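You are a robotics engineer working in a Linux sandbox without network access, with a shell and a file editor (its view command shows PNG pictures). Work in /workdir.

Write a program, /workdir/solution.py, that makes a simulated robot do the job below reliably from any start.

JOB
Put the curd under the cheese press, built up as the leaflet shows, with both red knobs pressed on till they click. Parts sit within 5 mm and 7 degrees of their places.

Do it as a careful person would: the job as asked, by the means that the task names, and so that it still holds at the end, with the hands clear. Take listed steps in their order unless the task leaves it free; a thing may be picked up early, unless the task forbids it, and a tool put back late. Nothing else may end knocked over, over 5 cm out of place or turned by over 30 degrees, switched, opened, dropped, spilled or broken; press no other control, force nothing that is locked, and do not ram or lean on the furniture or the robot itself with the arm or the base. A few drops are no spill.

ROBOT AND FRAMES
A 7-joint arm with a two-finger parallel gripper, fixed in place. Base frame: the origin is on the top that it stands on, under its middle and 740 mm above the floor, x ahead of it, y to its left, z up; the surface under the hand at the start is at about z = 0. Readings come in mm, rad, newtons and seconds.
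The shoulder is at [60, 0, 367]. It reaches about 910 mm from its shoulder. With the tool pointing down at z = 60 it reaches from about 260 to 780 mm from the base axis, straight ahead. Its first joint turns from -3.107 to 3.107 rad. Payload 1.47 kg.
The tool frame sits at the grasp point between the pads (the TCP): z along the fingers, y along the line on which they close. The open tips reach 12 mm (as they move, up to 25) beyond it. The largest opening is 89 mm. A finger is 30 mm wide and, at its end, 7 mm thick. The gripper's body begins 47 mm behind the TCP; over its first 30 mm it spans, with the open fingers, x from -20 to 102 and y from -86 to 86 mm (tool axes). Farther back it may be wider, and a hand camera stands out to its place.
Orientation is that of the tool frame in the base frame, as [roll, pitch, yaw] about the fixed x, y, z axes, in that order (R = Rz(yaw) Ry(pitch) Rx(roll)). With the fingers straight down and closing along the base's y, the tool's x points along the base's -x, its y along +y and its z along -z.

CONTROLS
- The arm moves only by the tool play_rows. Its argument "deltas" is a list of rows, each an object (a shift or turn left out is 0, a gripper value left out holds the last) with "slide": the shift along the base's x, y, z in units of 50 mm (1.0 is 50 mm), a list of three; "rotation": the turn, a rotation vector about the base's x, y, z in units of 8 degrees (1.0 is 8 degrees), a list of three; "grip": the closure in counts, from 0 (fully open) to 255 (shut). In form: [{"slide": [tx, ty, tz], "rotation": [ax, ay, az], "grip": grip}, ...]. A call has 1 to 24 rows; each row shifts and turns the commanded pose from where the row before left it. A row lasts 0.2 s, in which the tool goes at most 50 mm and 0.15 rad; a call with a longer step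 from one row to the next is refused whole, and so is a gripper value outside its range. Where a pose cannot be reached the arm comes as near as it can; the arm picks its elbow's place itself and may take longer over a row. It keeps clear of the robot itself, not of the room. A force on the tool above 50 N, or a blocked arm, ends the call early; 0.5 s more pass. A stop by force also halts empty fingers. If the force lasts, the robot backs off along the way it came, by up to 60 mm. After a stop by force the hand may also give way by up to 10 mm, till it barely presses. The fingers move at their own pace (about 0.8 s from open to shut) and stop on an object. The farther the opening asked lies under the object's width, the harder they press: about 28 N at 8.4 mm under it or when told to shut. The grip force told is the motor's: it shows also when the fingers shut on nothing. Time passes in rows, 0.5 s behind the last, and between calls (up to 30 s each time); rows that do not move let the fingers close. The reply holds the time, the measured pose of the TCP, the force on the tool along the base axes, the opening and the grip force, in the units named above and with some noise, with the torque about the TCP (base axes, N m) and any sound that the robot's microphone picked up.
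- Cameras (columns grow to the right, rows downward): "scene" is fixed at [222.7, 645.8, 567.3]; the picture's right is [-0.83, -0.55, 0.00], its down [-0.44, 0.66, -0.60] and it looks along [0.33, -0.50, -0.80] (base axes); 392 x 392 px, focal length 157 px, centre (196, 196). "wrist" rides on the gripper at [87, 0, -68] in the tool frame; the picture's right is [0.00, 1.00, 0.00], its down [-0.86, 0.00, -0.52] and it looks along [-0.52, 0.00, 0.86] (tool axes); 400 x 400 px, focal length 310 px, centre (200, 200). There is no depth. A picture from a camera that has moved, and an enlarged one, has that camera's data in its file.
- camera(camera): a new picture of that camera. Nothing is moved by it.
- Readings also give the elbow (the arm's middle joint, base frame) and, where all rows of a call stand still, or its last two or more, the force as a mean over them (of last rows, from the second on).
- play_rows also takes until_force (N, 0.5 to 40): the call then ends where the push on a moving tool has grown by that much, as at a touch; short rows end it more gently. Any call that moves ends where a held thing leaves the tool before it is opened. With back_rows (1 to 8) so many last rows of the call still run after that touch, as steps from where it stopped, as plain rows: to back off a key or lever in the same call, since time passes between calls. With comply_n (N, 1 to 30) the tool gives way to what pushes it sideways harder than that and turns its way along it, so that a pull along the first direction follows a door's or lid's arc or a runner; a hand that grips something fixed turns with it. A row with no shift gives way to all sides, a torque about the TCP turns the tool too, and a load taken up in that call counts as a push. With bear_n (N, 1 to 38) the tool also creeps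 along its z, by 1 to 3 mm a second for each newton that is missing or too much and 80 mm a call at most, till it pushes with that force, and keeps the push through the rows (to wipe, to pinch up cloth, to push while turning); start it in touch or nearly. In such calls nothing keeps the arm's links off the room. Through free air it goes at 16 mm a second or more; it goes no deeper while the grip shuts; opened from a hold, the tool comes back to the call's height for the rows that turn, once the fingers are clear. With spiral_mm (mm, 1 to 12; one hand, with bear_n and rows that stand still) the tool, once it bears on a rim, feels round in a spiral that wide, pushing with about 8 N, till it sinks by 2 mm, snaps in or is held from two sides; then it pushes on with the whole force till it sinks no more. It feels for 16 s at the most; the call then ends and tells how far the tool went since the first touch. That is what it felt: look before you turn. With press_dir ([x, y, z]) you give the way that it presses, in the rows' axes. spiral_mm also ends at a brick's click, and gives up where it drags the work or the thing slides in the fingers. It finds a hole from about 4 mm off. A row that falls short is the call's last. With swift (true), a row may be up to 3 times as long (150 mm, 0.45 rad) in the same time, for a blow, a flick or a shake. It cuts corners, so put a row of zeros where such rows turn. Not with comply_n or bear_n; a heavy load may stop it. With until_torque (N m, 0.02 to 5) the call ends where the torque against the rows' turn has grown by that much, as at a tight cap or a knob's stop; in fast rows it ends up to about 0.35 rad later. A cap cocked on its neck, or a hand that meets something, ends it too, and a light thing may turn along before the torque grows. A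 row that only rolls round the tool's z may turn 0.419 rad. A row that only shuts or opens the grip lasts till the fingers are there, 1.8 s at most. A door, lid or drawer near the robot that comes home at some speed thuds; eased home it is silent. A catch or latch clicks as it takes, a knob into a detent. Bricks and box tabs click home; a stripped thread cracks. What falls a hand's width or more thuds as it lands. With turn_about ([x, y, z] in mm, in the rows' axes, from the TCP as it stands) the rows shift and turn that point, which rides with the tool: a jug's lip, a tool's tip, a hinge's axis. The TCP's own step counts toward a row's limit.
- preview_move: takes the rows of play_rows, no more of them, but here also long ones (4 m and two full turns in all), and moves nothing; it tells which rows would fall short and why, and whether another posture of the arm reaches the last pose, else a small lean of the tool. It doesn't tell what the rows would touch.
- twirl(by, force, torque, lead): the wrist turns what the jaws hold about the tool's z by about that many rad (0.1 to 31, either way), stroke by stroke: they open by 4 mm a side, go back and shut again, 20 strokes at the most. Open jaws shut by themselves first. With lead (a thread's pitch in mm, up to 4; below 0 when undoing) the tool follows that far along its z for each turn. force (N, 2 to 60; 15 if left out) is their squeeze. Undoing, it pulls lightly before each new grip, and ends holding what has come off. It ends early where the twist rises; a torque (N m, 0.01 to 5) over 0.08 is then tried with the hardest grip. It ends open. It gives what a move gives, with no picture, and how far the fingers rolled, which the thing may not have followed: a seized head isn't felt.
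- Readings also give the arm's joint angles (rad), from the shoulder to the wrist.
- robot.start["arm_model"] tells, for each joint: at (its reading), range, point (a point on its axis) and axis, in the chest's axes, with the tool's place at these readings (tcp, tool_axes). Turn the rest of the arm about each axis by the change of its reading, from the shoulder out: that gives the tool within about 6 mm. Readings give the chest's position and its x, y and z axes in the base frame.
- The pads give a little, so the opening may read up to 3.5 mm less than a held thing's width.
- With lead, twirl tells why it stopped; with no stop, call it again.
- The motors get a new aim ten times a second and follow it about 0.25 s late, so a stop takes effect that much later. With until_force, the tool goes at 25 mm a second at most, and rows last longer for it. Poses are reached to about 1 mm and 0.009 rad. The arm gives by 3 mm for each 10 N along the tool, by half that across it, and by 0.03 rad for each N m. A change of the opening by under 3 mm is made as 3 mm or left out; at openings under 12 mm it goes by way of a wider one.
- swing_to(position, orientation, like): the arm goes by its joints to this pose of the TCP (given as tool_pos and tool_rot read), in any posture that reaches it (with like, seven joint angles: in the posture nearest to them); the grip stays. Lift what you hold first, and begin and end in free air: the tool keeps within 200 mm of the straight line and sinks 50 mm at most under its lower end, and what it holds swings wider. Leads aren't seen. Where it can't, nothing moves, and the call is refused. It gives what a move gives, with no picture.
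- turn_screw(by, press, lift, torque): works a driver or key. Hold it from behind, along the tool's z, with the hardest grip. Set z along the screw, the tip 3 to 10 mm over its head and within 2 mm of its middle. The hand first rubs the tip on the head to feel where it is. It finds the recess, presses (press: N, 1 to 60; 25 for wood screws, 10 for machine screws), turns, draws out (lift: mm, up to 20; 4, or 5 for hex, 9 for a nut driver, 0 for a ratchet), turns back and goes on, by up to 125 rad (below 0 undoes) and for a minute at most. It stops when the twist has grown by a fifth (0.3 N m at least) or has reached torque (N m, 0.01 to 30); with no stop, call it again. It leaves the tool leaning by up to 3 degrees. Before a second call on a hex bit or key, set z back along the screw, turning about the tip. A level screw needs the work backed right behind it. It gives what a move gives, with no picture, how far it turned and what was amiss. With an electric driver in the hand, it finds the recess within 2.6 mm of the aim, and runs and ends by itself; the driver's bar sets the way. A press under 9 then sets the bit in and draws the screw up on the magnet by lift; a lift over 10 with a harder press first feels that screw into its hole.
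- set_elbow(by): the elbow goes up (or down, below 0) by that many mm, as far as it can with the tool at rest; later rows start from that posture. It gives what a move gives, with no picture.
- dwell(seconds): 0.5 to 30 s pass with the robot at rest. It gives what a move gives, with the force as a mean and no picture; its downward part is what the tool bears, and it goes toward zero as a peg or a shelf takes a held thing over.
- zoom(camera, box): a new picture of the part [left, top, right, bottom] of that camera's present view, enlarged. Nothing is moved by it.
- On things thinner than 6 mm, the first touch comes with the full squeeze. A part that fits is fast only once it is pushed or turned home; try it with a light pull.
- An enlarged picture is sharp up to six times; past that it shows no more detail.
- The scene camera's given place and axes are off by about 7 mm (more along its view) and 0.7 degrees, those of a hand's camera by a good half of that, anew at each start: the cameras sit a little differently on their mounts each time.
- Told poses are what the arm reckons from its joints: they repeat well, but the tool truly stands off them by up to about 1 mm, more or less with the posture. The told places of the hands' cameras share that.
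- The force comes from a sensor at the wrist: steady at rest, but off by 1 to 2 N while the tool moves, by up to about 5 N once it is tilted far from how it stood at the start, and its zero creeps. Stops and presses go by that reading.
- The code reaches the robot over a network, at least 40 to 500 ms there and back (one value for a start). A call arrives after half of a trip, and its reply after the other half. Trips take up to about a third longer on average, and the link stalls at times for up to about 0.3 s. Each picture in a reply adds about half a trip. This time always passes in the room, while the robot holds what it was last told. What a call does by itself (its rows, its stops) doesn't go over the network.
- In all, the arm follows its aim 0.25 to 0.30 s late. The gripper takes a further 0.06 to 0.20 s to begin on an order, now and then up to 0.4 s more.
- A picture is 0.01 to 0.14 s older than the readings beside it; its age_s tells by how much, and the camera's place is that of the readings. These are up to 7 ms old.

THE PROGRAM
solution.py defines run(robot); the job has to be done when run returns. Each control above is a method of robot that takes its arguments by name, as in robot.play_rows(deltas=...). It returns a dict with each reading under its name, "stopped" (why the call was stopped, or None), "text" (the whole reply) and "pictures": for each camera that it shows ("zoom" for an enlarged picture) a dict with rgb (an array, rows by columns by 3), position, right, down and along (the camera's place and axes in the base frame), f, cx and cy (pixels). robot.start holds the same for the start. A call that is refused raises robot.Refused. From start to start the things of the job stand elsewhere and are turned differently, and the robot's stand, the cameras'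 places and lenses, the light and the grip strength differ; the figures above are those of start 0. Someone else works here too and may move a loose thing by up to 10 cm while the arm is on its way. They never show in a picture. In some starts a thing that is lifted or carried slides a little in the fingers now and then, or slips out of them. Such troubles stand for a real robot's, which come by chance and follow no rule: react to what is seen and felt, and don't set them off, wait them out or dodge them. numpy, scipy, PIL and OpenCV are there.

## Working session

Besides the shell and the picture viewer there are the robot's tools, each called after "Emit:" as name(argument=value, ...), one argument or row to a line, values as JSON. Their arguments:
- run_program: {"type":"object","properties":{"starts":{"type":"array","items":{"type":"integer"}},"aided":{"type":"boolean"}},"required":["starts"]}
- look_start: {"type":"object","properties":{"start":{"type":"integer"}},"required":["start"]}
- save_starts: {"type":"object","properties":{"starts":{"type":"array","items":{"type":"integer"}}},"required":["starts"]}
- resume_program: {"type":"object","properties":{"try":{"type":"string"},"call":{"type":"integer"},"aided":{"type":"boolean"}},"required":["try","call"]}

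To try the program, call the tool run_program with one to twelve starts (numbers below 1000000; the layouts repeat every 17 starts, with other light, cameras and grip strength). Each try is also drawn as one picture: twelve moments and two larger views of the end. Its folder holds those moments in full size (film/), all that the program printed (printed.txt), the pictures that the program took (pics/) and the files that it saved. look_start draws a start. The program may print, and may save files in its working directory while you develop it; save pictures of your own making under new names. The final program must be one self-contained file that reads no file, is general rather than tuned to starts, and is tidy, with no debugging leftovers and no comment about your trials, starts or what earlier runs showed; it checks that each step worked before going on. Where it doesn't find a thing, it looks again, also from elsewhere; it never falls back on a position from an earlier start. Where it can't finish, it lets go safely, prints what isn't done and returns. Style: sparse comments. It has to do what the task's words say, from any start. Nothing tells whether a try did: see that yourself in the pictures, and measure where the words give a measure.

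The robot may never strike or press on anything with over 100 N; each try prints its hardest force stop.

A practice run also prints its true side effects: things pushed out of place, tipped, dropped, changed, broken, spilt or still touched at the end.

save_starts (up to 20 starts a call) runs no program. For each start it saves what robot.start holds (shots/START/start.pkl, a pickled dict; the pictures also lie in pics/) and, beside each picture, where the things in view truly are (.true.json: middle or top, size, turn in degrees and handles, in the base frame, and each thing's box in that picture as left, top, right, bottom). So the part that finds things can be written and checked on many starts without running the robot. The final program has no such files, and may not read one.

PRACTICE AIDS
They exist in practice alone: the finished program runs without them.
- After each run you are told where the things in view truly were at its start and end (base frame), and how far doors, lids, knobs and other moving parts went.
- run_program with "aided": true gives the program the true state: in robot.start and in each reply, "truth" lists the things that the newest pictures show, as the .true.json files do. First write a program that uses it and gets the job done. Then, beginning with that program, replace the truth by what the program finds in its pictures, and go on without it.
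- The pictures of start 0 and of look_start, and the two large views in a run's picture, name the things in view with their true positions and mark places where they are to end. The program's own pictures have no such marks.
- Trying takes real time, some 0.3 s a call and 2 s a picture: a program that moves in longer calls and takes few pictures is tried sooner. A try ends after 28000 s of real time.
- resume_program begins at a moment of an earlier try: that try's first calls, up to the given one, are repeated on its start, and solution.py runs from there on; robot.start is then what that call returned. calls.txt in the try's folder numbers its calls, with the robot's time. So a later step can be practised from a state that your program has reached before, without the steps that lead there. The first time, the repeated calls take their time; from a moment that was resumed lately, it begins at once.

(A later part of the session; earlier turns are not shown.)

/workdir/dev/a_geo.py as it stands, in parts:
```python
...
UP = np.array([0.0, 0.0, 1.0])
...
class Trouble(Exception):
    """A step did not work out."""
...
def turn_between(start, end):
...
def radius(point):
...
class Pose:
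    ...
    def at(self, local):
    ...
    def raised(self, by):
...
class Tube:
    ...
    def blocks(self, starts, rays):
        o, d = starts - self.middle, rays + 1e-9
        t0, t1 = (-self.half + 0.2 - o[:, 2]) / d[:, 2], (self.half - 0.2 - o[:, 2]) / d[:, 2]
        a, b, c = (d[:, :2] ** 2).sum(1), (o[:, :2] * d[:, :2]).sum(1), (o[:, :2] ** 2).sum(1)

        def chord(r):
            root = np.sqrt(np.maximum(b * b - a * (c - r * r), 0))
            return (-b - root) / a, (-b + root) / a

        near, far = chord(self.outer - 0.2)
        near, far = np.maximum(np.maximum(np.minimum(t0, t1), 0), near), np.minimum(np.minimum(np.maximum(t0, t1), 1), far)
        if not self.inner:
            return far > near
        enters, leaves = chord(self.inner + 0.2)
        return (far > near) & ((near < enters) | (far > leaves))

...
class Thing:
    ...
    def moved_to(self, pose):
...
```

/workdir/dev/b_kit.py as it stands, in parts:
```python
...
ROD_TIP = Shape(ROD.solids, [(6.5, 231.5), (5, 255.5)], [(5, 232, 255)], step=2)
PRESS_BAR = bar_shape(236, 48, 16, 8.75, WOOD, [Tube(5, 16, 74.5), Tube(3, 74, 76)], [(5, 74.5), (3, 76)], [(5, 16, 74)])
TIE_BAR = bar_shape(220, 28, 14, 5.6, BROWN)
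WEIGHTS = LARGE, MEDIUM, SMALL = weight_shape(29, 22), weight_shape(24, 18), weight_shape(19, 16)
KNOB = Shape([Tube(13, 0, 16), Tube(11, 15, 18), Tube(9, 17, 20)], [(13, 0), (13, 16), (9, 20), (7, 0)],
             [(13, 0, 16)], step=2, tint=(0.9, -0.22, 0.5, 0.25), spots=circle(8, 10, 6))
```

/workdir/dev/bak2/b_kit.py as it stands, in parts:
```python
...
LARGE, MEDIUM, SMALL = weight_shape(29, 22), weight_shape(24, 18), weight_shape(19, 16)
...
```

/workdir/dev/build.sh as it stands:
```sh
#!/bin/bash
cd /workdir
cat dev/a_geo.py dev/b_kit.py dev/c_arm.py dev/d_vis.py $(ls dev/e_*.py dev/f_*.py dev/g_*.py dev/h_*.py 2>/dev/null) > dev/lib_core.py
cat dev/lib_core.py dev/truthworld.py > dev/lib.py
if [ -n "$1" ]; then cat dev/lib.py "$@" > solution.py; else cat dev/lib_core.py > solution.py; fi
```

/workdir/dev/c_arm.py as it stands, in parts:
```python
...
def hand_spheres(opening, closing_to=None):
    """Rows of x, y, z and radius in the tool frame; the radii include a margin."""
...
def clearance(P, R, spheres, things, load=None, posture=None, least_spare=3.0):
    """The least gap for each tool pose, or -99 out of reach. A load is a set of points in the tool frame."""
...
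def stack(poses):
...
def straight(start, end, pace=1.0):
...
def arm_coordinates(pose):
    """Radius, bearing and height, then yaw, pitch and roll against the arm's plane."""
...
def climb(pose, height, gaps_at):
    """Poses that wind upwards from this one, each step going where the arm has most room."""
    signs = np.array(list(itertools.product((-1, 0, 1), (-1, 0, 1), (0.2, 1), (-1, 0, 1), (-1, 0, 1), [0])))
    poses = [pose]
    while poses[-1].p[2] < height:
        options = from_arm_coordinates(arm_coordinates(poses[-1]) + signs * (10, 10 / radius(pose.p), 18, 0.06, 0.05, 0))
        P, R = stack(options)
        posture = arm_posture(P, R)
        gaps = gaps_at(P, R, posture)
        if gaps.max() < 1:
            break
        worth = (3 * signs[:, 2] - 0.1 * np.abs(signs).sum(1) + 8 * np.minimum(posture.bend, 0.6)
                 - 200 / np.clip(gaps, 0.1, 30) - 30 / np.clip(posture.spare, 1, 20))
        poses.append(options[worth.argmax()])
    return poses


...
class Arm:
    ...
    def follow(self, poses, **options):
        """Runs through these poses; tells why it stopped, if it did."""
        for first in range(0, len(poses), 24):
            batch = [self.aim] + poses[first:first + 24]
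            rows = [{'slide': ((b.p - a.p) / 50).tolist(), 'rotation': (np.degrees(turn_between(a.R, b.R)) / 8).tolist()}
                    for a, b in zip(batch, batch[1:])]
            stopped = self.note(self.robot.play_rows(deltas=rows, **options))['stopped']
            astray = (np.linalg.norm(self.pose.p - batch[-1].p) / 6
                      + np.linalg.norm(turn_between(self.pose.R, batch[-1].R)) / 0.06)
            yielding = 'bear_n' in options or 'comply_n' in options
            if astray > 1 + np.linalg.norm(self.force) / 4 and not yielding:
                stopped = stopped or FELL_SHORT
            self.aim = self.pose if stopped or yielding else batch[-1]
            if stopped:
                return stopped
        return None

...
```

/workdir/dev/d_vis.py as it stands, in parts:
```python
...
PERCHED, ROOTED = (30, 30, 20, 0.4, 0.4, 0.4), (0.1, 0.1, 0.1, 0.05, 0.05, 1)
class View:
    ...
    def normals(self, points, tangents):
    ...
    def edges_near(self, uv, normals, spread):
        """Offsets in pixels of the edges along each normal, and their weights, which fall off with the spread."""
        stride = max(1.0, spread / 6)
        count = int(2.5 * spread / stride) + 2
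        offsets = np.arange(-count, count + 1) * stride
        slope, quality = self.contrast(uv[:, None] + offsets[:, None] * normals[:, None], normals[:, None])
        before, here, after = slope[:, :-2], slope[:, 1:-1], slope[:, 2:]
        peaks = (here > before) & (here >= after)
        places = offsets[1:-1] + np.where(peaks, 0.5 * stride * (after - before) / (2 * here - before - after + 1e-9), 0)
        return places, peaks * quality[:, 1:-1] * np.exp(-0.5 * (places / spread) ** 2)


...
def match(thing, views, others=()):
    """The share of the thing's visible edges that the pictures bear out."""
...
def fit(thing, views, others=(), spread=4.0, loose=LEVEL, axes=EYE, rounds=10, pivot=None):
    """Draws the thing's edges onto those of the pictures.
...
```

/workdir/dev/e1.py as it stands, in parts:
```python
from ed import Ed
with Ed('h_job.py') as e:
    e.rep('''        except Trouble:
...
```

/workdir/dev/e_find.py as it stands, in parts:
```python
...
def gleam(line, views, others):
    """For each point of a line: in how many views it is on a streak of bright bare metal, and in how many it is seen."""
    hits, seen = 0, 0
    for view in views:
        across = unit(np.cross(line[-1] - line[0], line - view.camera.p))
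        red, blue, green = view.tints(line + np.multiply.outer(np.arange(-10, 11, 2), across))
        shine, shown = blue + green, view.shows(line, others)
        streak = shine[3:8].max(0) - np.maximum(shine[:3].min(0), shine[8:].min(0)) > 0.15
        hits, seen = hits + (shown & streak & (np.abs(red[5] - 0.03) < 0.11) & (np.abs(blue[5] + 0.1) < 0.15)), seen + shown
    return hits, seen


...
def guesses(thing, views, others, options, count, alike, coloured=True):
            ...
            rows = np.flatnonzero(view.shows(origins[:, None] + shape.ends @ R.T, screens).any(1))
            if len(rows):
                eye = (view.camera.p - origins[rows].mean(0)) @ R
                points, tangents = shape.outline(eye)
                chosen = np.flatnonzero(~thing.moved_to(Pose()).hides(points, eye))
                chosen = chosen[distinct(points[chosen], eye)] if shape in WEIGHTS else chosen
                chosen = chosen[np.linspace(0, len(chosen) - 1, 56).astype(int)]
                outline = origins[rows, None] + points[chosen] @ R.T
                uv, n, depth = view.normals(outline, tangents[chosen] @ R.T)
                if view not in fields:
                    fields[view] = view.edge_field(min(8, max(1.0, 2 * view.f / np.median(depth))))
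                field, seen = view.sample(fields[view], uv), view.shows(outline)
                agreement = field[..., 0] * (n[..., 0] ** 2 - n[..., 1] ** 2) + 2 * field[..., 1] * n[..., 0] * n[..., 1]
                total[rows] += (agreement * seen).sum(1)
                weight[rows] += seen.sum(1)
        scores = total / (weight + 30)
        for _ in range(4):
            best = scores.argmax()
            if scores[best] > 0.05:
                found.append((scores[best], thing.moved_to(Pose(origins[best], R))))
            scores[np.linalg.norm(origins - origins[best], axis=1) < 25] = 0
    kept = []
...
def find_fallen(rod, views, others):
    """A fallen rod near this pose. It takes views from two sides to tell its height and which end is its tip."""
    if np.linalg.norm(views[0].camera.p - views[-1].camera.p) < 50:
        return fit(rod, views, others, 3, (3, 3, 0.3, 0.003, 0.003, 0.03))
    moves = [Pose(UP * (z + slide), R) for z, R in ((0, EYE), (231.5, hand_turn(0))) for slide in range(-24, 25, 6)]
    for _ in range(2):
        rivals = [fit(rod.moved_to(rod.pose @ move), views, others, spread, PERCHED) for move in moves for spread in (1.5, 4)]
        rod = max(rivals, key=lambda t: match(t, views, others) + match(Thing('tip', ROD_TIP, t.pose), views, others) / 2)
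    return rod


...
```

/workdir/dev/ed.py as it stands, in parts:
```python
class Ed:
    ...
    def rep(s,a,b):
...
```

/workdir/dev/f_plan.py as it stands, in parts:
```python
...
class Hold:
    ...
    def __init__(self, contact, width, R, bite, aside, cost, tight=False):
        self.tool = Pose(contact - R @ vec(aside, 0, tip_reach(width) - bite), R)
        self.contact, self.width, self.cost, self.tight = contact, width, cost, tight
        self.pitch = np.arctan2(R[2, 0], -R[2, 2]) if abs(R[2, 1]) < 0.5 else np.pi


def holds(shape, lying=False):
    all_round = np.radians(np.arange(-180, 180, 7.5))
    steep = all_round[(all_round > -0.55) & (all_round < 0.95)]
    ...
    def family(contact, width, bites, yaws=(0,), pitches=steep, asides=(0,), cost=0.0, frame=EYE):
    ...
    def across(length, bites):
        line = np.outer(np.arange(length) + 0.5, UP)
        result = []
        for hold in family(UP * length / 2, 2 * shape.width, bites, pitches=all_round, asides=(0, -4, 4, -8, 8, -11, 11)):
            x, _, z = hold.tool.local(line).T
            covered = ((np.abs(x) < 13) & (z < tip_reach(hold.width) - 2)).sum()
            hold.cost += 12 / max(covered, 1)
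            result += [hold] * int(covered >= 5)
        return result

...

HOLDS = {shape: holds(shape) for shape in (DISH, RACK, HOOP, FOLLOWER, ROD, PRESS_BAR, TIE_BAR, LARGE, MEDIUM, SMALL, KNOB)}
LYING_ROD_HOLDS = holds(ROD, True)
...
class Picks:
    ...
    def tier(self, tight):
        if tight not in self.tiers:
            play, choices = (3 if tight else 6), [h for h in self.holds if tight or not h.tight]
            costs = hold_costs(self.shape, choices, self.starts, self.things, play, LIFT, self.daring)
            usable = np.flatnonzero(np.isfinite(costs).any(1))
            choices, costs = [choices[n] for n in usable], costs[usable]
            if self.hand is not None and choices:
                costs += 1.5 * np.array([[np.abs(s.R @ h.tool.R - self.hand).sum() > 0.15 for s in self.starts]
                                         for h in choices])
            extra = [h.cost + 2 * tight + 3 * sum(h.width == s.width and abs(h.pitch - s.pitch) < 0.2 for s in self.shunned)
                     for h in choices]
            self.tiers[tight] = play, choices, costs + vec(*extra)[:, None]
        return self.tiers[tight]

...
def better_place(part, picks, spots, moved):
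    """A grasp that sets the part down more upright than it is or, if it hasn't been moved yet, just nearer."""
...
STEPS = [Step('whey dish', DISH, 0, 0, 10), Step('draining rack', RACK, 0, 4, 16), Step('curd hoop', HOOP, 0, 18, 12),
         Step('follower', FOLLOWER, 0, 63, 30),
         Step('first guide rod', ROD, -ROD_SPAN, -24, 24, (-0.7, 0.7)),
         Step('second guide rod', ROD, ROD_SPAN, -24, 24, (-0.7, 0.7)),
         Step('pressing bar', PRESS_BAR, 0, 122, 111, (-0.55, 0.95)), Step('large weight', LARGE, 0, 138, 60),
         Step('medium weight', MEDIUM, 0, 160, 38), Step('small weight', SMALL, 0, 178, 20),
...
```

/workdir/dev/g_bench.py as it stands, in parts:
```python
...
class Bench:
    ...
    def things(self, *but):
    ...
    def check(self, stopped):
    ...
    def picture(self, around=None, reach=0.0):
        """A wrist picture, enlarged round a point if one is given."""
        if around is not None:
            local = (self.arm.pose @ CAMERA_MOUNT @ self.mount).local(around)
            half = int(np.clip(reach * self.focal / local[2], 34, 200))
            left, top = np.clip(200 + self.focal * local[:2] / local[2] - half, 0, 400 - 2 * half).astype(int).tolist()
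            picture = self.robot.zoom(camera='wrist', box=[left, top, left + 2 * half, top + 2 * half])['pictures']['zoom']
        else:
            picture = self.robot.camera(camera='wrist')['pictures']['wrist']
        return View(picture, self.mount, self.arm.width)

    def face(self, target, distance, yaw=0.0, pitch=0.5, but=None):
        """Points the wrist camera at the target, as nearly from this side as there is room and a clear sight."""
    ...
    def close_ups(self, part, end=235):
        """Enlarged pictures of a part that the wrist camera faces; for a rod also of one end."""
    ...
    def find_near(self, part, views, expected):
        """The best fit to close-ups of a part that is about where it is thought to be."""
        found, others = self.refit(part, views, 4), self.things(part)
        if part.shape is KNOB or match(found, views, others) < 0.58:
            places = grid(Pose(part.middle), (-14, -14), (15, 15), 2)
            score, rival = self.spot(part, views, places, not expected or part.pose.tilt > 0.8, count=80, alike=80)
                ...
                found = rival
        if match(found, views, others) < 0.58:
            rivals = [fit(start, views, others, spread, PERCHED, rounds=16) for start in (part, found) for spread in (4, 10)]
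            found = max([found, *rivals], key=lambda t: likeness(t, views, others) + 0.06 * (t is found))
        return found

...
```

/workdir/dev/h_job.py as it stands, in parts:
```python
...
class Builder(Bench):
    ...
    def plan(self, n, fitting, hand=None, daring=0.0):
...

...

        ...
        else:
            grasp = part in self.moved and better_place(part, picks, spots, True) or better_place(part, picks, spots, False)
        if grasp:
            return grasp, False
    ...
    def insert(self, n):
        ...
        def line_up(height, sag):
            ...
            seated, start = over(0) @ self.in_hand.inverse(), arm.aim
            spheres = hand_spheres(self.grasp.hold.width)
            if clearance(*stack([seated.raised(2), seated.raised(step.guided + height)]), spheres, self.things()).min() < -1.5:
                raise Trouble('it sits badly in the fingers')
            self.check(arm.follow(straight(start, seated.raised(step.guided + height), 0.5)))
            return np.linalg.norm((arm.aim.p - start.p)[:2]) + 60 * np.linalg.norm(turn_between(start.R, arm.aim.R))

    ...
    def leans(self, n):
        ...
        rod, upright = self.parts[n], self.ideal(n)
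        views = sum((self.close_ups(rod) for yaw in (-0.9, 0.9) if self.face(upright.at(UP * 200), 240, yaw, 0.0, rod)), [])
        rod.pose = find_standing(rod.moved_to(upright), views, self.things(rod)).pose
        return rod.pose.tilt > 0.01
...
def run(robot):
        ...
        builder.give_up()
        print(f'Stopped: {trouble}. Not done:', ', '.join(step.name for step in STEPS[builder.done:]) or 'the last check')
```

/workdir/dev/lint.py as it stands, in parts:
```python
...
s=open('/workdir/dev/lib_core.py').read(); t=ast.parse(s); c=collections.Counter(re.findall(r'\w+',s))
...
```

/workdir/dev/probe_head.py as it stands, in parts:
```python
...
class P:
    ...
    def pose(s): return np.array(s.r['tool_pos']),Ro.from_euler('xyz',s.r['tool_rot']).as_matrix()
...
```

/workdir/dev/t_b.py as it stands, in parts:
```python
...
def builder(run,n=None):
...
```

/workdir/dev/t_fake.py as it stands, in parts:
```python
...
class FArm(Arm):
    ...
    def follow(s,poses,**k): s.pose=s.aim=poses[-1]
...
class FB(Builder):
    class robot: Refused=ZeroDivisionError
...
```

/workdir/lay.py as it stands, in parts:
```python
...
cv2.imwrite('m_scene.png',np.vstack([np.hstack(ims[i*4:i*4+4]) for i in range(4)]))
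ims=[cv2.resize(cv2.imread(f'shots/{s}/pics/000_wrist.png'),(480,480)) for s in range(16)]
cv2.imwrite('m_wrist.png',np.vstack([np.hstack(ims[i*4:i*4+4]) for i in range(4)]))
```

```bash
cd /workdir/dev; python - <<'E'
from ed import Ed
with Ed('a_geo.py') as e:
    e.rep("""        near, far = np.maximum(np.maximum(np.minimum(t0, t1), 0), near), np.minimum(np.minimum(np.maximum(t0, t1), 1), far)
""","""        near = np.maximum(np.maximum(np.minimum(t0, t1), 0), near)
        far = np.minimum(np.minimum(np.maximum(t0, t1), 1), far)
""")
with Ed('b_kit.py') as e:
    e.rep("Tube(3, 74, 76)], [(5, 74.5)","Tube(3, 74, 76)],\n                      [(5, 74.5)")
with Ed('c_arm.py') as e:
    e.rep("    poses = [pose]\n    while","    poses, steps = [pose], signs * (10, 10 / radius(pose.p), 18, 0.06, 0.05, 0)\n    while")
    e.rep("arm_coordinates(poses[-1]) + signs * (10, 10 / radius(pose.p), 18, 0.06, 0.05, 0))","arm_coordinates(poses[-1]) + steps)")
    e.rep("""            rows = [{'slide': ((b.p - a.p) / 50).tolist(), 'rotation': (np.degrees(turn_between(a.R, b.R)) / 8).tolist()}
                    for a, b in zip(batch, batch[1:])]
""","""            rows = [{'slide': ((b.p - a.p) / 50).tolist(),
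                     'rotation': (np.degrees(turn_between(a.R, b.R)) / 8).tolist()} for a, b in zip(batch, batch[1:])]
""")
with Ed('d_vis.py') as e:
    e.rep("""        places = offsets[1:-1] + np.where(peaks, 0.5 * stride * (after - before) / (2 * here - before - after + 1e-9), 0)
""","""        between = 0.5 * (after - before) / (2 * here - before - after + 1e-9)
        places = offsets[1:-1] + np.where(peaks, stride * between, 0)
""")
with Ed('e_find.py') as e:
    e.rep("in how many views it is on a streak of bright bare metal, and in how many it is seen.","in how many views it is on a streak of bare metal, and in how many it is seen.")
    e.rep("""        hits, seen = hits + (shown & streak & (np.abs(red[5] - 0.03) < 0.11) & (np.abs(blue[5] + 0.1) < 0.15)), seen + shown
""","""        bare = (np.abs(red[5] - 0.03) < 0.11) & (np.abs(blue[5] + 0.1) < 0.15)
        hits, seen = hits + (shown & streak & bare), seen + shown
""")
    e.rep("""                agreement = field[..., 0] * (n[..., 0] ** 2 - n[..., 1] ** 2) + 2 * field[..., 1] * n[..., 0] * n[..., 1]
""","""                nx, ny = np.moveaxis(normals, -1, 0)
                agreement = field[..., 0] * (nx * nx - ny * ny) + field[..., 1] * 2 * nx * ny
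""")
    e.rep("uv, n, depth = view.normals(outline","uv, normals, depth = view.normals(outline")
    e.rep("""        rivals = [fit(rod.moved_to(rod.pose @ move), views, others, spread, PERCHED) for move in moves for spread in (1.5, 4)]
        rod = max(rivals, key=lambda t: match(t, views, others) + match(Thing('tip', ROD_TIP, t.pose), views, others) / 2)
""","""        rivals = [fit(rod.moved_to(rod.pose @ move), views, others, spread, PERCHED)
                  for move in moves for spread in (1.5, 4)]
        rod = max(rivals, key=lambda t: match(t, views, others) + match(tip.moved_to(t.pose), views, others) / 2)
""")
    e.rep("""    for _ in range(2):
        rivals""","""    tip = Thing('tip', ROD_TIP)
    for _ in range(2):
        rivals""")
with Ed('f_plan.py') as e:
    e.rep("""        result = []
        for hold in family(UP * length / 2, 2 * shape.width, bites, pitches=all_round, asides=(0, -4, 4, -8, 8, -11, 11)):
""","""        result, asides = [], (0, -4, 4, -8, 8, -11, 11)
        for hold in family(UP * length / 2, 2 * shape.width, bites, pitches=all_round, asides=asides):
""")
    e.rep("TIE_BAR, LARGE, MEDIUM, SMALL, KNOB)}","TIE_BAR, *WEIGHTS, KNOB)}")
    e.rep("""            extra = [h.cost + 2 * tight + 3 * sum(h.width == s.width and abs(h.pitch - s.pitch) < 0.2 for s in self.shunned)
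                     for h in choices]
""","""            extra = [hold.cost + 2 * tight + 3 * sum(map(hold.is_like, self.shunned)) for hold in choices]
""")
    e.rep("""if abs(R[2, 1]) < 0.5 else np.pi
""","""if abs(R[2, 1]) < 0.5 else np.pi

    def is_like(self, other):
        return self.width == other.width and abs(self.pitch - other.pitch) < 0.2
""")
with Ed('g_bench.py') as e:
    e.rep("""            picture = self.robot.zoom(camera='wrist', box=[left, top, left + 2 * half, top + 2 * half])['pictures']['zoom']
""","""            box = [left, top, left + 2 * half, top + 2 * half]
            picture = self.robot.zoom(camera='wrist', box=box)['pictures']['zoom']
""")
    e.rep("PERCHED, rounds=16) for start in","PERCHED, rounds=16)\n                      for start in")
with Ed('h_job.py') as e:
    e.rep("""            grasp = part in self.moved and better_place(part, picks, spots, True) or better_place(part, picks, spots, False)
""","""            grasp = (part in self.moved and better_place(part, picks, spots, True)
                     or better_place(part, picks, spots, False))
""")
    e.rep("""            spheres = hand_spheres(self.grasp.hold.width)
            if clearance(*stack([seated.raised(2), seated.raised(step.guided + height)]), spheres, self.things()).min() < -1.5:
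                raise Trouble('it sits badly in the fingers')
            self.check(arm.follow(straight(start, seated.raised(step.guided + height), 0.5)))
""","""            end, spheres = seated.raised(step.guided + height), hand_spheres(self.grasp.hold.width)
            if clearance(*stack([seated.raised(2), end]), spheres, self.things()).min() < -1.5:
                raise Trouble('it sits badly in the fingers')
            self.check(arm.follow(straight(start, end, 0.5)))
""")
    e.rep("""        views = sum((self.close_ups(rod) for yaw in (-0.9, 0.9) if self.face(upright.at(UP * 200), 240, yaw, 0.0, rod)), [])
""","""        target = upright.at(UP * 200)
        views = sum((self.close_ups(rod) for yaw in (-0.9, 0.9) if self.face(target, 240, yaw, 0.0, rod)), [])
""")
    e.rep("""        print(f'Stopped: {trouble}. Not done:', ', '.join(step.name for step in STEPS[builder.done:]) or 'the last check')
""","""        left = [step.name for step in STEPS[builder.done:]] or ['the last check']
        print(f'Stopped: {trouble}. Not done:', ', '.join(left))
""")
E
./build.sh dev/z_dev.py; python lint.py; python t_sk.py | head -3; python t_fake.py 0 3; rm -rf ../runs/025_*/film ../runs/026_*/film
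```

```text
unused run
[] 1958 False
[521, 526, 548, 551, 554, 558, 562, 568]
False 0.0 None 0
True 0.54 (array([ 687.9 , -180.81,   18.96]), array([ 0.64, -0.77,  0.04])) 0
3 0 ok c4 c3 c5 s12 s12 61s
```

```bash
cd /workdir/dev; ./build.sh; grep -c "truth\|pickle\|open(" ../solution.py; cp ../solution.py final_v1.py; cat ends.py
```

```text
0
import sys,glob,os,cv2,numpy as np
ims=[]
for d in sorted(glob.glob(f'/workdir/runs/{sys.argv[1]}_start*')):
    Z=sorted(glob.glob(d+'/pics/*_zoom.png'),key=lambda f:int(os.path.basename(f).split('_')[0]))[-2:]
    row=[cv2.resize(cv2.imread(f),(220,220)) for f in Z]; cv2.putText(row[0],d.split('start')[1],(3,16),0,0.6,(0,255,255),2); ims.append(np.hstack(row))
ims+=[ims[0]*0]*(-len(ims)%3)
cv2.imwrite('/workdir/m.png',np.vstack([np.hstack(ims[i:i+3]) for i in range(0,len(ims),3)]))
```

Emit:
run_program(
  starts=[164,165,166,167,168,169,170,171,172,173,174,175],
)

```text
start 164: the simulator could not run this start; take another

start 165: the program ran to its end; ended at 1019 s after 683 calls; force stops 0; side effects: none; picture: runs/032_start165/film.png
truly, at the start (base frame, mm): cheese press base middle [300.0, 372.0, 42.0], turned 91.0 degrees; guide rod middle [240.0, 165.0, 143.0], turned 91.0 degrees; guide rod middle [230.0, 575.0, 143.0], turned 91.0 degrees; whey dish middle [296.0, -8.0, 24.0], turned -146.0 degrees; draining rack middle [490.0, 44.0, 27.0], turned -168.0 degrees; curd hoop middle [506.0, 209.0, 52.0], turned 19.0 degrees; press follower middle [497.0, 346.0, 44.0], turned -129.0 degrees; pressing bar middle [331.0, 708.0, 62.0], turned -179.0 degrees; large iron weight middle [397.0, 634.0, 25.0], turned 66.0 degrees; medium iron weight middle [408.0, 535.0, 23.0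], turned 91.0 degrees; small iron weight middle [270.0, 594.0, 22.0], turned 0.0 degrees; top tie bar middle [486.0, 527.0, 31.0], turned 91.0 degrees; rod end knob middle [487.0, 690.0, 24.0], turned 60.0 degrees; rod end knob middle [283.0, 778.0, 10.0], turned 159.0 degrees; dairy board middle [360.0, 374.0, 17.0], turned 91.0 degrees
truly, at the end (base frame, mm): cheese press base middle [300.0, 372.0, 42.0], turned 91.0 degrees; guide rod middle [303.0, 277.0, 164.0], turned 98.0 degrees; guide rod middle [298.0, 467.0, 164.0], turned 79.0 degrees; whey dish middle [300.0, 372.0, 69.0], turned -97.0 degrees; draining rack middle [300.0, 374.0, 76.0], turned -88.0 degrees; curd hoop middle [301.0, 372.0, 114.0], turned 51.0 degrees; press follower middle [301.0, 373.0, 151.0], turned -75.0 degrees; pressing bar middle [301.0, 372.0, 219.0], turned 91.0 degrees; large iron weight middle [301.0, 373.0, 208.0], turned 82.0 degrees; medium iron weight middle [302.0, 372.0, 228.0], turned 152.0 degrees; small iron weight middle [302.0, 373.0, 245.0], turned -118.0 degrees; top tie bar middle [301.0, 372.0, 274.0], turned -89.0 degrees; rod end knob middle [298.0, 467.0, 291.0], turned -100.0 degrees; rod end knob middle [303.0, 277.0, 291.0], turned 88.0 degrees

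start 166: the program ran to its end; ended at 1017 s after 679 calls; force stops 0; side effects: none; picture: runs/032_start166/film.png
truly, at the start (base frame, mm): cheese press base middle [335.0, 400.0, 42.0], turned 90.0 degrees; guide rod middle [270.0, 195.0, 143.0], turned 90.0 degrees; guide rod middle [270.0, 605.0, 143.0], turned 90.0 degrees; whey dish middle [312.0, 37.0, 24.0], turned -129.0 degrees; draining rack middle [494.0, 1.0, 25.0], turned 124.0 degrees; curd hoop middle [415.0, 205.0, 52.0], turned 90.0 degrees; press follower middle [535.0, 198.0, 44.0], turned 89.0 degrees; pressing bar middle [375.0, 735.0, 62.0], turned -180.0 degrees; large iron weight middle [349.0, 606.0, 25.0], turned 101.0 degrees; medium iron weight middle [447.0, 560.0, 23.0], turned 90.0 degrees; small iron weight middle [574.0, 341.0, 8.0], turned -109.0 degrees; top tie bar middle [525.0, 550.0, 31.0], turned 90.0 degrees; rod end knob middle [460.0, 469.0, 24.0], turned -64.0 degrees; rod end knob middle [194.0, 643.0, 10.0], turned -7.0 degrees; cheese press leaflet middle [83.0, 445.0, 133.0], turned 91.0 degrees; dairy board middle [395.0, 400.0, 17.0], turned 90.0 degrees
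truly, at the end (base frame, mm): cheese press base middle [335.0, 400.0, 42.0], turned 90.0 degrees; guide rod middle [334.0, 495.0, 164.0], turned 80.0 degrees; whey dish middle [336.0, 401.0, 69.0], turned -113.0 degrees; draining rack middle [335.0, 401.0, 76.0], turned -90.0 degrees; curd hoop middle [336.0, 401.0, 114.0], turned 116.0 degrees; press follower middle [336.0, 401.0, 151.0], turned 126.0 degrees; pressing bar middle [335.0, 401.0, 219.0], turned -90.0 degrees; large iron weight middle [336.0, 401.0, 208.0], turned 17.0 degrees; medium iron weight middle [335.0, 401.0, 228.0], turned 93.0 degrees; small iron weight middle [336.0, 401.0, 245.0], turned -57.0 degrees; top tie bar middle [335.0, 400.0, 274.0], turned -90.0 degrees; rod end knob middle [335.0, 305.0, 291.0], turned -140.0 degrees; rod end knob middle [334.0, 495.0, 291.0], turned -104.0 degrees

start 167: the program ran to its end; ended at 878 s after 591 calls; force stops 0; side effects: none; picture: runs/032_start167/film.png
truly, at the start (base frame, mm): cheese press base middle [389.0, 350.0, 42.0], turned 89.0 degrees; guide rod middle [322.0, 145.0, 143.0], turned 89.0 degrees; guide rod middle [326.0, 555.0, 143.0], turned 89.0 degrees; whey dish middle [279.0, 24.0, 23.0], turned -86.0 degrees; draining rack middle [542.0, -24.0, 27.0], turned 158.0 degrees; curd hoop middle [468.0, 154.0, 52.0], turned 89.0 degrees; press follower middle [621.0, 154.0, 41.0], turned -57.0 degrees; pressing bar middle [433.0, 684.0, 62.0], turned 179.0 degrees; large iron weight middle [514.0, 567.0, 25.0], turned 35.0 degrees; medium iron weight middle [513.0, 279.0, 23.0], turned -90.0 degrees; small iron weight middle [509.0, 374.0, 22.0], turned -158.0 degrees; top tie bar middle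 [581.0, 498.0, 31.0], turned 89.0 degrees; rod end knob middle [409.0, 754.0, 16.0], turned -142.0 degrees
truly, at the end (base frame, mm): cheese press base middle [389.0, 350.0, 42.0], turned 89.0 degrees; guide rod middle [390.0, 445.0, 164.0], turned 78.0 degrees; whey dish middle [390.0, 350.0, 69.0], turned -112.0 degrees; draining rack middle [390.0, 350.0, 76.0], turned -91.0 degrees; curd hoop middle [389.0, 349.0, 114.0], turned 118.0 degrees; press follower middle [390.0, 350.0, 151.0], turned -8.0 degrees; pressing bar middle [390.0, 350.0, 219.0], turned -90.0 degrees; large iron weight middle [390.0, 350.0, 208.0], turned 76.0 degrees; medium iron weight middle [391.0, 350.0, 228.0], turned -75.0 degrees; small iron weight middle [391.0, 350.0, 245.0], turned -136.0 degrees; top tie bar middle [389.0, 350.0, 274.0], turned -91.0 degrees; rod end knob middle [390.0, 445.0, 291.0], turned -6.0 degrees; rod end knob middle [389.0, 254.0, 291.0], turned -81.0 degrees

start 168: the program ran to its end; ended at 1256 s after 622 calls; force stops 0; side effects: none; picture: runs/032_start168/film.png
truly, at the start (base frame, mm): cheese press base middle [350.0, -335.0, 42.0], turned 0.0 degrees; guide rod middle [145.0, -270.0, 143.0], turned 0.0 degrees; guide rod middle [555.0, -270.0, 143.0], turned 0.0 degrees; whey dish middle [11.0, -276.0, 24.0], turned 135.0 degrees; draining rack middle [-3.0, -530.0, 27.0], turned 149.0 degrees; curd hoop middle [305.0, -473.0, 52.0], turned 3.0 degrees; press follower middle [149.0, -545.0, 44.0], turned -175.0 degrees; pressing bar middle [685.0, -375.0, 62.0], turned 90.0 degrees; large iron weight middle [564.0, -454.0, 25.0], turned -48.0 degrees; medium iron weight middle [510.0, -317.0, 23.0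], turned 178.0 degrees; small iron weight middle [601.0, -228.0, 18.0], turned -167.0 degrees; top tie bar middle [500.0, -525.0, 31.0], turned 0.0 degrees; rod end knob middle [784.0, -358.0, 10.0], turned 151.0 degrees; rod end knob middle [762.0, -304.0, 13.0], turned -79.0 degrees; dairy board middle [350.0, -395.0, 17.0], turned 0.0 degrees
truly, at the end (base frame, mm): cheese press base middle [350.0, -335.0, 42.0], turned 0.0 degrees; guide rod middle [256.0, -335.0, 164.0], turned 13.0 degrees; guide rod middle [445.0, -334.0, 164.0], turned -13.0 degrees; whey dish middle [351.0, -336.0, 69.0], turned -159.0 degrees; draining rack middle [350.0, -337.0, 76.0], turned 180.0 degrees; curd hoop middle [351.0, -336.0, 114.0], turned 17.0 degrees; press follower middle [351.0, -337.0, 151.0], turned -143.0 degrees; pressing bar middle [350.0, -336.0, 219.0], turned -180.0 degrees; large iron weight middle [350.0, -335.0, 208.0], turned -40.0 degrees; medium iron weight middle [351.0, -336.0, 228.0], turned 118.0 degrees; small iron weight middle [350.0, -336.0, 245.0], turned -168.0 degrees; top tie bar middle [350.0, -335.0, 274.0], turned 0.0 degrees; rod end knob middle [256.0, -335.0, 291.0], turned -18.0 degrees; rod end knob middle [445.0, -334.0, 291.0], turned 59.0 degrees

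start 169: the program ran to its end; ended at 918 s after 605 calls; force stops 0; side effects: none; picture: runs/032_start169/film.png
truly, at the start (base frame, mm): cheese press base middle [440.0, 14.0, 42.0], turned 47.0 degrees; guide rod middle [252.0, -90.0, 143.0], turned 47.0 degrees; guide rod middle [534.0, 208.0, 143.0], turned 47.0 degrees; whey dish middle [186.0, -144.0, 24.0], turned 55.0 degrees; draining rack middle [265.0, -284.0, 27.0], turned -144.0 degrees; curd hoop middle [354.0, -163.0, 52.0], turned -42.0 degrees; press follower middle [475.0, -207.0, 44.0], turned -24.0 degrees; pressing bar middle [700.0, 230.0, 62.0], turned 137.0 degrees; large iron weight middle [698.0, 126.0, 25.0], turned 162.0 degrees; medium iron weight middle [540.0, -134.0, 23.0], turned 176.0 degrees; small iron weight middle [616.0, 167.0, 22.0], turned 101.0 degrees; top tie bar middle [681.0, -7.0, 31.0], turned 47.0 degrees; rod end knob middle [590.0, 221.0, 24.0], turned 27.0 degrees; dairy board middle [484.0, -27.0, 17.0], turned 47.0 degrees; cheese press leaflet middle [347.0, 284.0, 133.0], turned 37.0 degrees
truly, at the end (base frame, mm): cheese press base middle [440.0, 14.0, 42.0], turned 47.0 degrees; guide rod middle [375.0, -54.0, 164.0], turned 62.0 degrees; guide rod middle [506.0, 83.0, 164.0], turned 23.0 degrees; whey dish middle [440.0, 15.0, 69.0], turned 139.0 degrees; draining rack middle [441.0, 15.0, 76.0], turned -134.0 degrees; curd hoop middle [440.0, 14.0, 114.0], turned -25.0 degrees; press follower middle [442.0, 14.0, 151.0], turned 5.0 degrees; pressing bar middle [441.0, 15.0, 219.0], turned 46.0 degrees; large iron weight middle [440.0, 15.0, 208.0], turned 138.0 degrees; medium iron weight middle [442.0, 15.0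, 228.0], turned -166.0 degrees; small iron weight middle [441.0, 15.0, 245.0], turned 87.0 degrees; top tie bar middle [440.0, 14.0, 274.0], turned 46.0 degrees; rod end knob middle [506.0, 83.0, 291.0], turned 37.0 degrees; rod end knob middle [375.0, -54.0, 291.0], turned -64.0 degrees

start 170: the program ran to its end; ended at 1077 s after 564 calls; force stops 0; side effects: none; picture: runs/032_start170/film.png
truly, at the start (base frame, mm): cheese press base middle [379.0, 384.0, 42.0], turned 90.0 degrees; guide rod middle [312.0, 180.0, 143.0], turned 90.0 degrees; guide rod middle [315.0, 590.0, 143.0], turned 90.0 degrees; whey dish middle [270.0, 74.0, 23.0], turned 80.0 degrees; draining rack middle [574.0, 68.0, 27.0], turned -1.0 degrees; curd hoop middle [409.0, 93.0, 52.0], turned 3.0 degrees; press follower middle [523.0, 292.0, 44.0], turned -105.0 degrees; pressing bar middle [421.0, 719.0, 62.0], turned 180.0 degrees; large iron weight middle [492.0, 628.0, 25.0], turned 90.0 degrees; medium iron weight middle [492.0, 543.0, 23.0], turned 90.0 degrees; small iron weight middle [301.0, 645.0, 22.0], turned 142.0 degrees; top tie bar middle [570.0, 533.0, 31.0], turned 90.0 degrees; rod end knob middle [329.0, 539.0, 24.0], turned 178.0 degrees; rod end knob middle [515.0, 427.0, 24.0], turned 159.0 degrees; cheese press leaflet middle [132.0, 395.0, 133.0], turned 89.0 degrees
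truly, at the end (base frame, mm): cheese press base middle [379.0, 384.0, 42.0], turned 90.0 degrees; guide rod middle [378.0, 290.0, 164.0], turned 96.0 degrees; guide rod middle [379.0, 479.0, 164.0], turned 78.0 degrees; whey dish middle [379.0, 383.0, 69.0], turned -155.0 degrees; draining rack middle [380.0, 384.0, 76.0], turned 90.0 degrees; curd hoop middle [380.0, 384.0, 114.0], turned 38.0 degrees; press follower middle [379.0, 385.0, 151.0], turned -87.0 degrees; pressing bar middle [380.0, 385.0, 219.0], turned -90.0 degrees; large iron weight middle [380.0, 385.0, 208.0], turned -81.0 degrees; medium iron weight middle [380.0, 385.0, 228.0], turned -1.0 degrees; small iron weight middle [379.0, 385.0, 245.0], turned 123.0 degrees; top tie bar middle [379.0, 385.0, 274.0], turned -91.0 degrees; rod end knob middle [379.0, 479.0, 291.0], turned -160.0 degrees; rod end knob middle [378.0, 290.0, 291.0], turned -157.0 degrees

start 171: the program ran to its end; ended at 1304 s after 744 calls; force stops 0; side effects: none; picture: runs/032_start171/film.png
truly, at the start (base frame, mm): cheese press base middle [407.0, 355.0, 42.0], turned 90.0 degrees; guide rod middle [342.0, 150.0, 143.0], turned 90.0 degrees; guide rod middle [342.0, 560.0, 143.0], turned 90.0 degrees; whey dish middle [341.0, 16.0, 24.0], turned -151.0 degrees; draining rack middle [531.0, -9.0, 27.0], turned 84.0 degrees; curd hoop middle [487.0, 160.0, 52.0], turned 90.0 degrees; press follower middle [621.0, 209.0, 44.0], turned 3.0 degrees; pressing bar middle [447.0, 690.0, 62.0], turned -180.0 degrees; large iron weight middle [519.0, 600.0, 25.0], turned 90.0 degrees; medium iron weight middle [519.0, 515.0, 23.0], turned 90.0 degrees; small iron weight middle [624.0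, 289.0, 22.0], turned 64.0 degrees; top tie bar middle [597.0, 505.0, 31.0], turned 90.0 degrees; rod end knob middle [313.0, 627.0, 24.0], turned 67.0 degrees; rod end knob middle [369.0, 636.0, 24.0], turned -165.0 degrees; cheese press leaflet middle [147.0, 354.0, 133.0], turned 88.0 degrees; dairy board middle [467.0, 355.0, 17.0], turned 90.0 degrees
truly, at the end (base frame, mm): cheese press base middle [407.0, 355.0, 42.0], turned 90.0 degrees; guide rod middle [406.0, 450.0, 164.0], turned 79.0 degrees; whey dish middle [407.0, 356.0, 69.0], turned -96.0 degrees; draining rack middle [407.0, 355.0, 76.0], turned -90.0 degrees; curd hoop middle [408.0, 356.0, 114.0], turned 100.0 degrees; press follower middle [408.0, 355.0, 151.0], turned 29.0 degrees; pressing bar middle [408.0, 356.0, 219.0], turned -90.0 degrees; large iron weight middle [408.0, 356.0, 208.0], turned 98.0 degrees; medium iron weight middle [409.0, 356.0, 228.0], turned 178.0 degrees; small iron weight middle [408.0, 355.0, 245.0], turned 83.0 degrees; top tie bar middle [407.0, 355.0, 274.0], turned 91.0 degrees; rod end knob middle [406.0, 450.0, 291.0], turned 81.0 degrees; rod end knob middle [407.0, 260.0, 291.0], turned -162.0 degrees

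start 172: the program ran to its end; ended at 951 s after 618 calls; force stops 0; side effects: none; picture: runs/032_start172/film.png
truly, at the start (base frame, mm): cheese press base middle [506.0, -105.0, 42.0], turned 134.0 degrees; guide rod middle [603.0, -297.0, 143.0], turned 134.0 degrees; guide rod middle [317.0, -3.0, 143.0], turned 134.0 degrees; whey dish middle [716.0, -396.0, 24.0], turned -13.0 degrees; draining rack middle [832.0, -273.0, 27.0], turned 121.0 degrees; curd hoop middle [729.0, -136.0, 52.0], turned 138.0 degrees; press follower middle [656.0, -12.0, 44.0], turned 4.0 degrees; pressing bar middle [301.0, 163.0, 62.0], turned -136.0 degrees; large iron weight middle [433.0, 122.0, 25.0], turned -179.0 degrees; medium iron weight middle [355.0, 75.0, 23.0], turned 64.0 degrees; small iron weight middle [591.0, -241.0, 22.0], turned 27.0 degrees; top tie bar middle [537.0, 135.0, 31.0], turned 134.0 degrees; rod end knob middle [279.0, 239.0, 16.0], turned 89.0 degrees; rod end knob middle [577.0, 158.0, 16.0], turned 146.0 degrees; cheese press leaflet middle [328.0, -301.0, 133.0], turned 123.0 degrees; dairy board middle [549.0, -63.0, 17.0], turned 134.0 degrees
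truly, at the end (base frame, mm): cheese press base middle [506.0, -105.0, 42.0], turned 134.0 degrees; guide rod middle [573.0, -173.0, 164.0], turned 146.0 degrees; guide rod middle [440.0, -37.0, 164.0], turned 129.0 degrees; whey dish middle [506.0, -105.0, 69.0], turned 65.0 degrees; draining rack middle [506.0, -106.0, 76.0], turned -45.0 degrees; curd hoop middle [506.0, -105.0, 114.0], turned 91.0 degrees; press follower middle [507.0, -106.0, 151.0], turned -8.0 degrees; pressing bar middle [507.0, -104.0, 219.0], turned -46.0 degrees; large iron weight middle [508.0, -104.0, 208.0], turned 151.0 degrees; medium iron weight middle [508.0, -105.0, 228.0], turned 36.0 degrees; small iron weight middle [507.0, -105.0, 245.0], turned 58.0 degrees; top tie bar middle [507.0, -105.0, 274.0], turned 134.0 degrees; rod end knob middle [440.0, -37.0, 291.0], turned -35.0 degrees; rod end knob middle [573.0, -172.0, 291.0], turned 57.0 degrees

start 173: the program ran to its end; ended at 1192 s after 659 calls; force stops 0; side effects: none; picture: runs/032_start173/film.png
truly, at the start (base frame, mm): cheese press base middle [335.0, 300.0, 42.0], turned 90.0 degrees; guide rod middle [270.0, 95.0, 143.0], turned 90.0 degrees; guide rod middle [270.0, 505.0, 143.0], turned 90.0 degrees; whey dish middle [279.0, -13.0, 24.0], turned 121.0 degrees; draining rack middle [496.0, -57.0, 27.0], turned -10.0 degrees; curd hoop middle [415.0, 105.0, 52.0], turned 90.0 degrees; press follower middle [530.0, 65.0, 44.0], turned 88.0 degrees; pressing bar middle [375.0, 635.0, 62.0], turned -180.0 degrees; large iron weight middle [366.0, 559.0, 25.0], turned -106.0 degrees; medium iron weight middle [455.0, 202.0, 23.0], turned -70.0 degrees; small iron weight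 middle [383.0, 470.0, 22.0], turned 57.0 degrees; top tie bar middle [525.0, 450.0, 31.0], turned 90.0 degrees; rod end knob middle [219.0, 570.0, 13.0], turned 91.0 degrees; rod end knob middle [450.0, 375.0, 24.0], turned -64.0 degrees
truly, at the end (base frame, mm): cheese press base middle [335.0, 300.0, 42.0], turned 90.0 degrees; guide rod middle [335.0, 395.0, 164.0], turned 77.0 degrees; whey dish middle [336.0, 298.0, 69.0], turned -174.0 degrees; draining rack middle [336.0, 299.0, 76.0], turned 90.0 degrees; curd hoop middle [336.0, 300.0, 114.0], turned 110.0 degrees; press follower middle [336.0, 301.0, 151.0], turned 127.0 degrees; pressing bar middle [336.0, 300.0, 219.0], turned -90.0 degrees; large iron weight middle [336.0, 300.0, 208.0], turned -117.0 degrees; medium iron weight middle [336.0, 300.0, 228.0], turned -50.0 degrees; small iron weight middle [336.0, 300.0, 245.0], turned 63.0 degrees; top tie bar middle [335.0, 300.0, 274.0], turned 90.0 degrees; rod end knob middle [335.0, 395.0, 291.0], turned 117.0 degrees; rod end knob middle [334.0, 205.0, 291.0], turned -116.0 degrees

start 174: the program ran to its end; ended at 843 s after 530 calls; force stops 0; side effects: none; picture: runs/032_start174/film.png
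truly, at the start (base frame, mm): cheese press base middle [382.0, 345.0, 42.0], turned 90.0 degrees; guide rod middle [316.0, 140.0, 143.0], turned 90.0 degrees; guide rod middle [318.0, 550.0, 143.0], turned 90.0 degrees; whey dish middle [330.0, 20.0, 24.0], turned -51.0 degrees; draining rack middle [562.0, 8.0, 27.0], turned 126.0 degrees; curd hoop middle [534.0, 162.0, 52.0], turned -54.0 degrees; press follower middle [537.0, 284.0, 44.0], turned 90.0 degrees; pressing bar middle [424.0, 680.0, 62.0], turned 180.0 degrees; large iron weight middle [496.0, 589.0, 25.0], turned 90.0 degrees; medium iron weight middle [495.0, 504.0, 23.0], turned 90.0 degrees; small iron weight middle [618.0, 279.0, 15.0], turned -63.0 degrees; top tie bar middle [573.0, 494.0, 31.0], turned 90.0 degrees; rod end knob middle [511.0, 383.0, 24.0], turned -68.0 degrees; rod end knob middle [271.0, 636.0, 10.0], turned 79.0 degrees; dairy board middle [442.0, 344.0, 17.0], turned 90.0 degrees
truly, at the end (base frame, mm): cheese press base middle [382.0, 345.0, 42.0], turned 90.0 degrees; guide rod middle [381.0, 250.0, 164.0], turned 99.0 degrees; guide rod middle [382.0, 440.0, 164.0], turned 78.0 degrees; whey dish middle [382.0, 344.0, 69.0], turned 21.0 degrees; draining rack middle [383.0, 346.0, 76.0], turned -90.0 degrees; curd hoop middle [383.0, 345.0, 114.0], turned -24.0 degrees; press follower middle [384.0, 345.0, 151.0], turned 106.0 degrees; pressing bar middle [383.0, 345.0, 219.0], turned -90.0 degrees; large iron weight middle [383.0, 345.0, 208.0], turned 68.0 degrees; medium iron weight middle [383.0, 345.0, 228.0], turned 148.0 degrees; small iron weight middle [382.0, 345.0, 245.0], turned -29.0 degrees; top tie bar middle [382.0, 345.0, 274.0], turned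 -90.0 degrees; rod end knob middle [381.0, 250.0, 291.0], turned -130.0 degrees; rod end knob middle [382.0, 440.0, 291.0], turned 135.0 degrees

start 175: the program ran to its end; ended at 1092 s after 646 calls; force stops 0; side effects: none; picture: runs/032_start175/film.png
truly, at the start (base frame, mm): cheese press base middle [402.0, 379.0, 42.0], turned 90.0 degrees; guide rod middle [336.0, 174.0, 143.0], turned 90.0 degrees; guide rod middle [338.0, 584.0, 143.0], turned 90.0 degrees; whey dish middle [420.0, 59.0, 24.0], turned 170.0 degrees; draining rack middle [603.0, 42.0, 27.0], turned 107.0 degrees; curd hoop middle [481.0, 183.0, 52.0], turned 90.0 degrees; press follower middle [600.0, 285.0, 44.0], turned -106.0 degrees; pressing bar middle [444.0, 713.0, 62.0], turned 180.0 degrees; large iron weight middle [515.0, 623.0, 25.0], turned 90.0 degrees; medium iron weight middle [515.0, 538.0, 23.0], turned 90.0 degrees; small iron weight middle [537.0, 475.0, 22.0], turned -84.0 degrees; top tie bar middle [593.0, 528.0, 31.0], turned 90.0 degrees; rod end knob middle [399.0, 529.0, 24.0], turned 77.0 degrees; rod end knob middle [525.0, 398.0, 24.0], turned 159.0 degrees; dairy board middle [462.0, 378.0, 17.0], turned 90.0 degrees; cheese press leaflet middle [131.0, 431.0, 133.0], turned 104.0 degrees
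truly, at the end (base frame, mm): cheese press base middle [402.0, 379.0, 42.0], turned 90.0 degrees; guide rod middle [403.0, 474.0, 164.0], turned 78.0 degrees; whey dish middle [403.0, 379.0, 69.0], turned -165.0 degrees; draining rack middle [403.0, 380.0, 76.0], turned -90.0 degrees; curd hoop middle [402.0, 379.0, 114.0], turned 107.0 degrees; press follower middle [402.0, 379.0, 151.0], turned -87.0 degrees; pressing bar middle [402.0, 379.0, 219.0], turned -91.0 degrees; large iron weight middle [402.0, 380.0, 208.0], turned -66.0 degrees; medium iron weight middle [403.0, 379.0, 228.0], turned 32.0 degrees; small iron weight middle [403.0, 379.0, 245.0], turned -52.0 degrees; top tie bar middle [402.0, 380.0, 274.0], turned -91.0 degrees; rod end knob middle [401.0, 284.0, 291.0], turned 70.0 degrees; rod end knob middle [403.0, 474.0, 291.0], turned -112.0 degrees
```

```bash
cd /workdir; cmp solution.py dev/final_v1.py && echo same; ls runs/032_start165; for d in runs/032_start*; do echo "$d printed: $(cat $d/printed.txt 2>/dev/null | wc -c) wrist: $(ls $d/pics 2>/dev/null | grep wrist.png | sed 's/_wrist.png//' | sort -n | tail -n +12 | tr '\n' ' ')"; done; head -3 runs/032_start165/calls.txt; cut -d' ' -f4- runs/032_start1*/calls.txt | sort | uniq -c | sort -rn | head; cd dev; sed -i 's/^    row=\[/    if len(Z)<2: continue\n    row=[/' ends.py; python ends.py 032
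```

```text
same
calls.txt
film
film.png
pics
printed.txt
solution.py
runs/032_start165 printed: 0 wrist: 180 538 
runs/032_start166 printed: 0 wrist: 511 581 604 607 610 613 616 619 
runs/032_start167 printed: 0 wrist: 
runs/032_start168 printed: 0 wrist: 
runs/032_start169 printed: 0 wrist: 081 253 533 
runs/032_start170 printed: 0 wrist: 
runs/032_start171 printed: 0 wrist: 111 154 161 166 173 176 180 190 230 541 617 
runs/032_start172 printed: 0 wrist: 308 438 
runs/032_start173 printed: 0 wrist: 142 285 607 
runs/032_start174 printed: 0 wrist: 
runs/032_start175 printed: 0 wrist: 142 173 201 207 212 217 221 224 
1 1.2 s play_rows
2 6.5 s play_rows
3 10.4 s play_rows
   5139 play_rows
    990 zoom
    664 set_elbow
    147 camera
      1 swing_to
```

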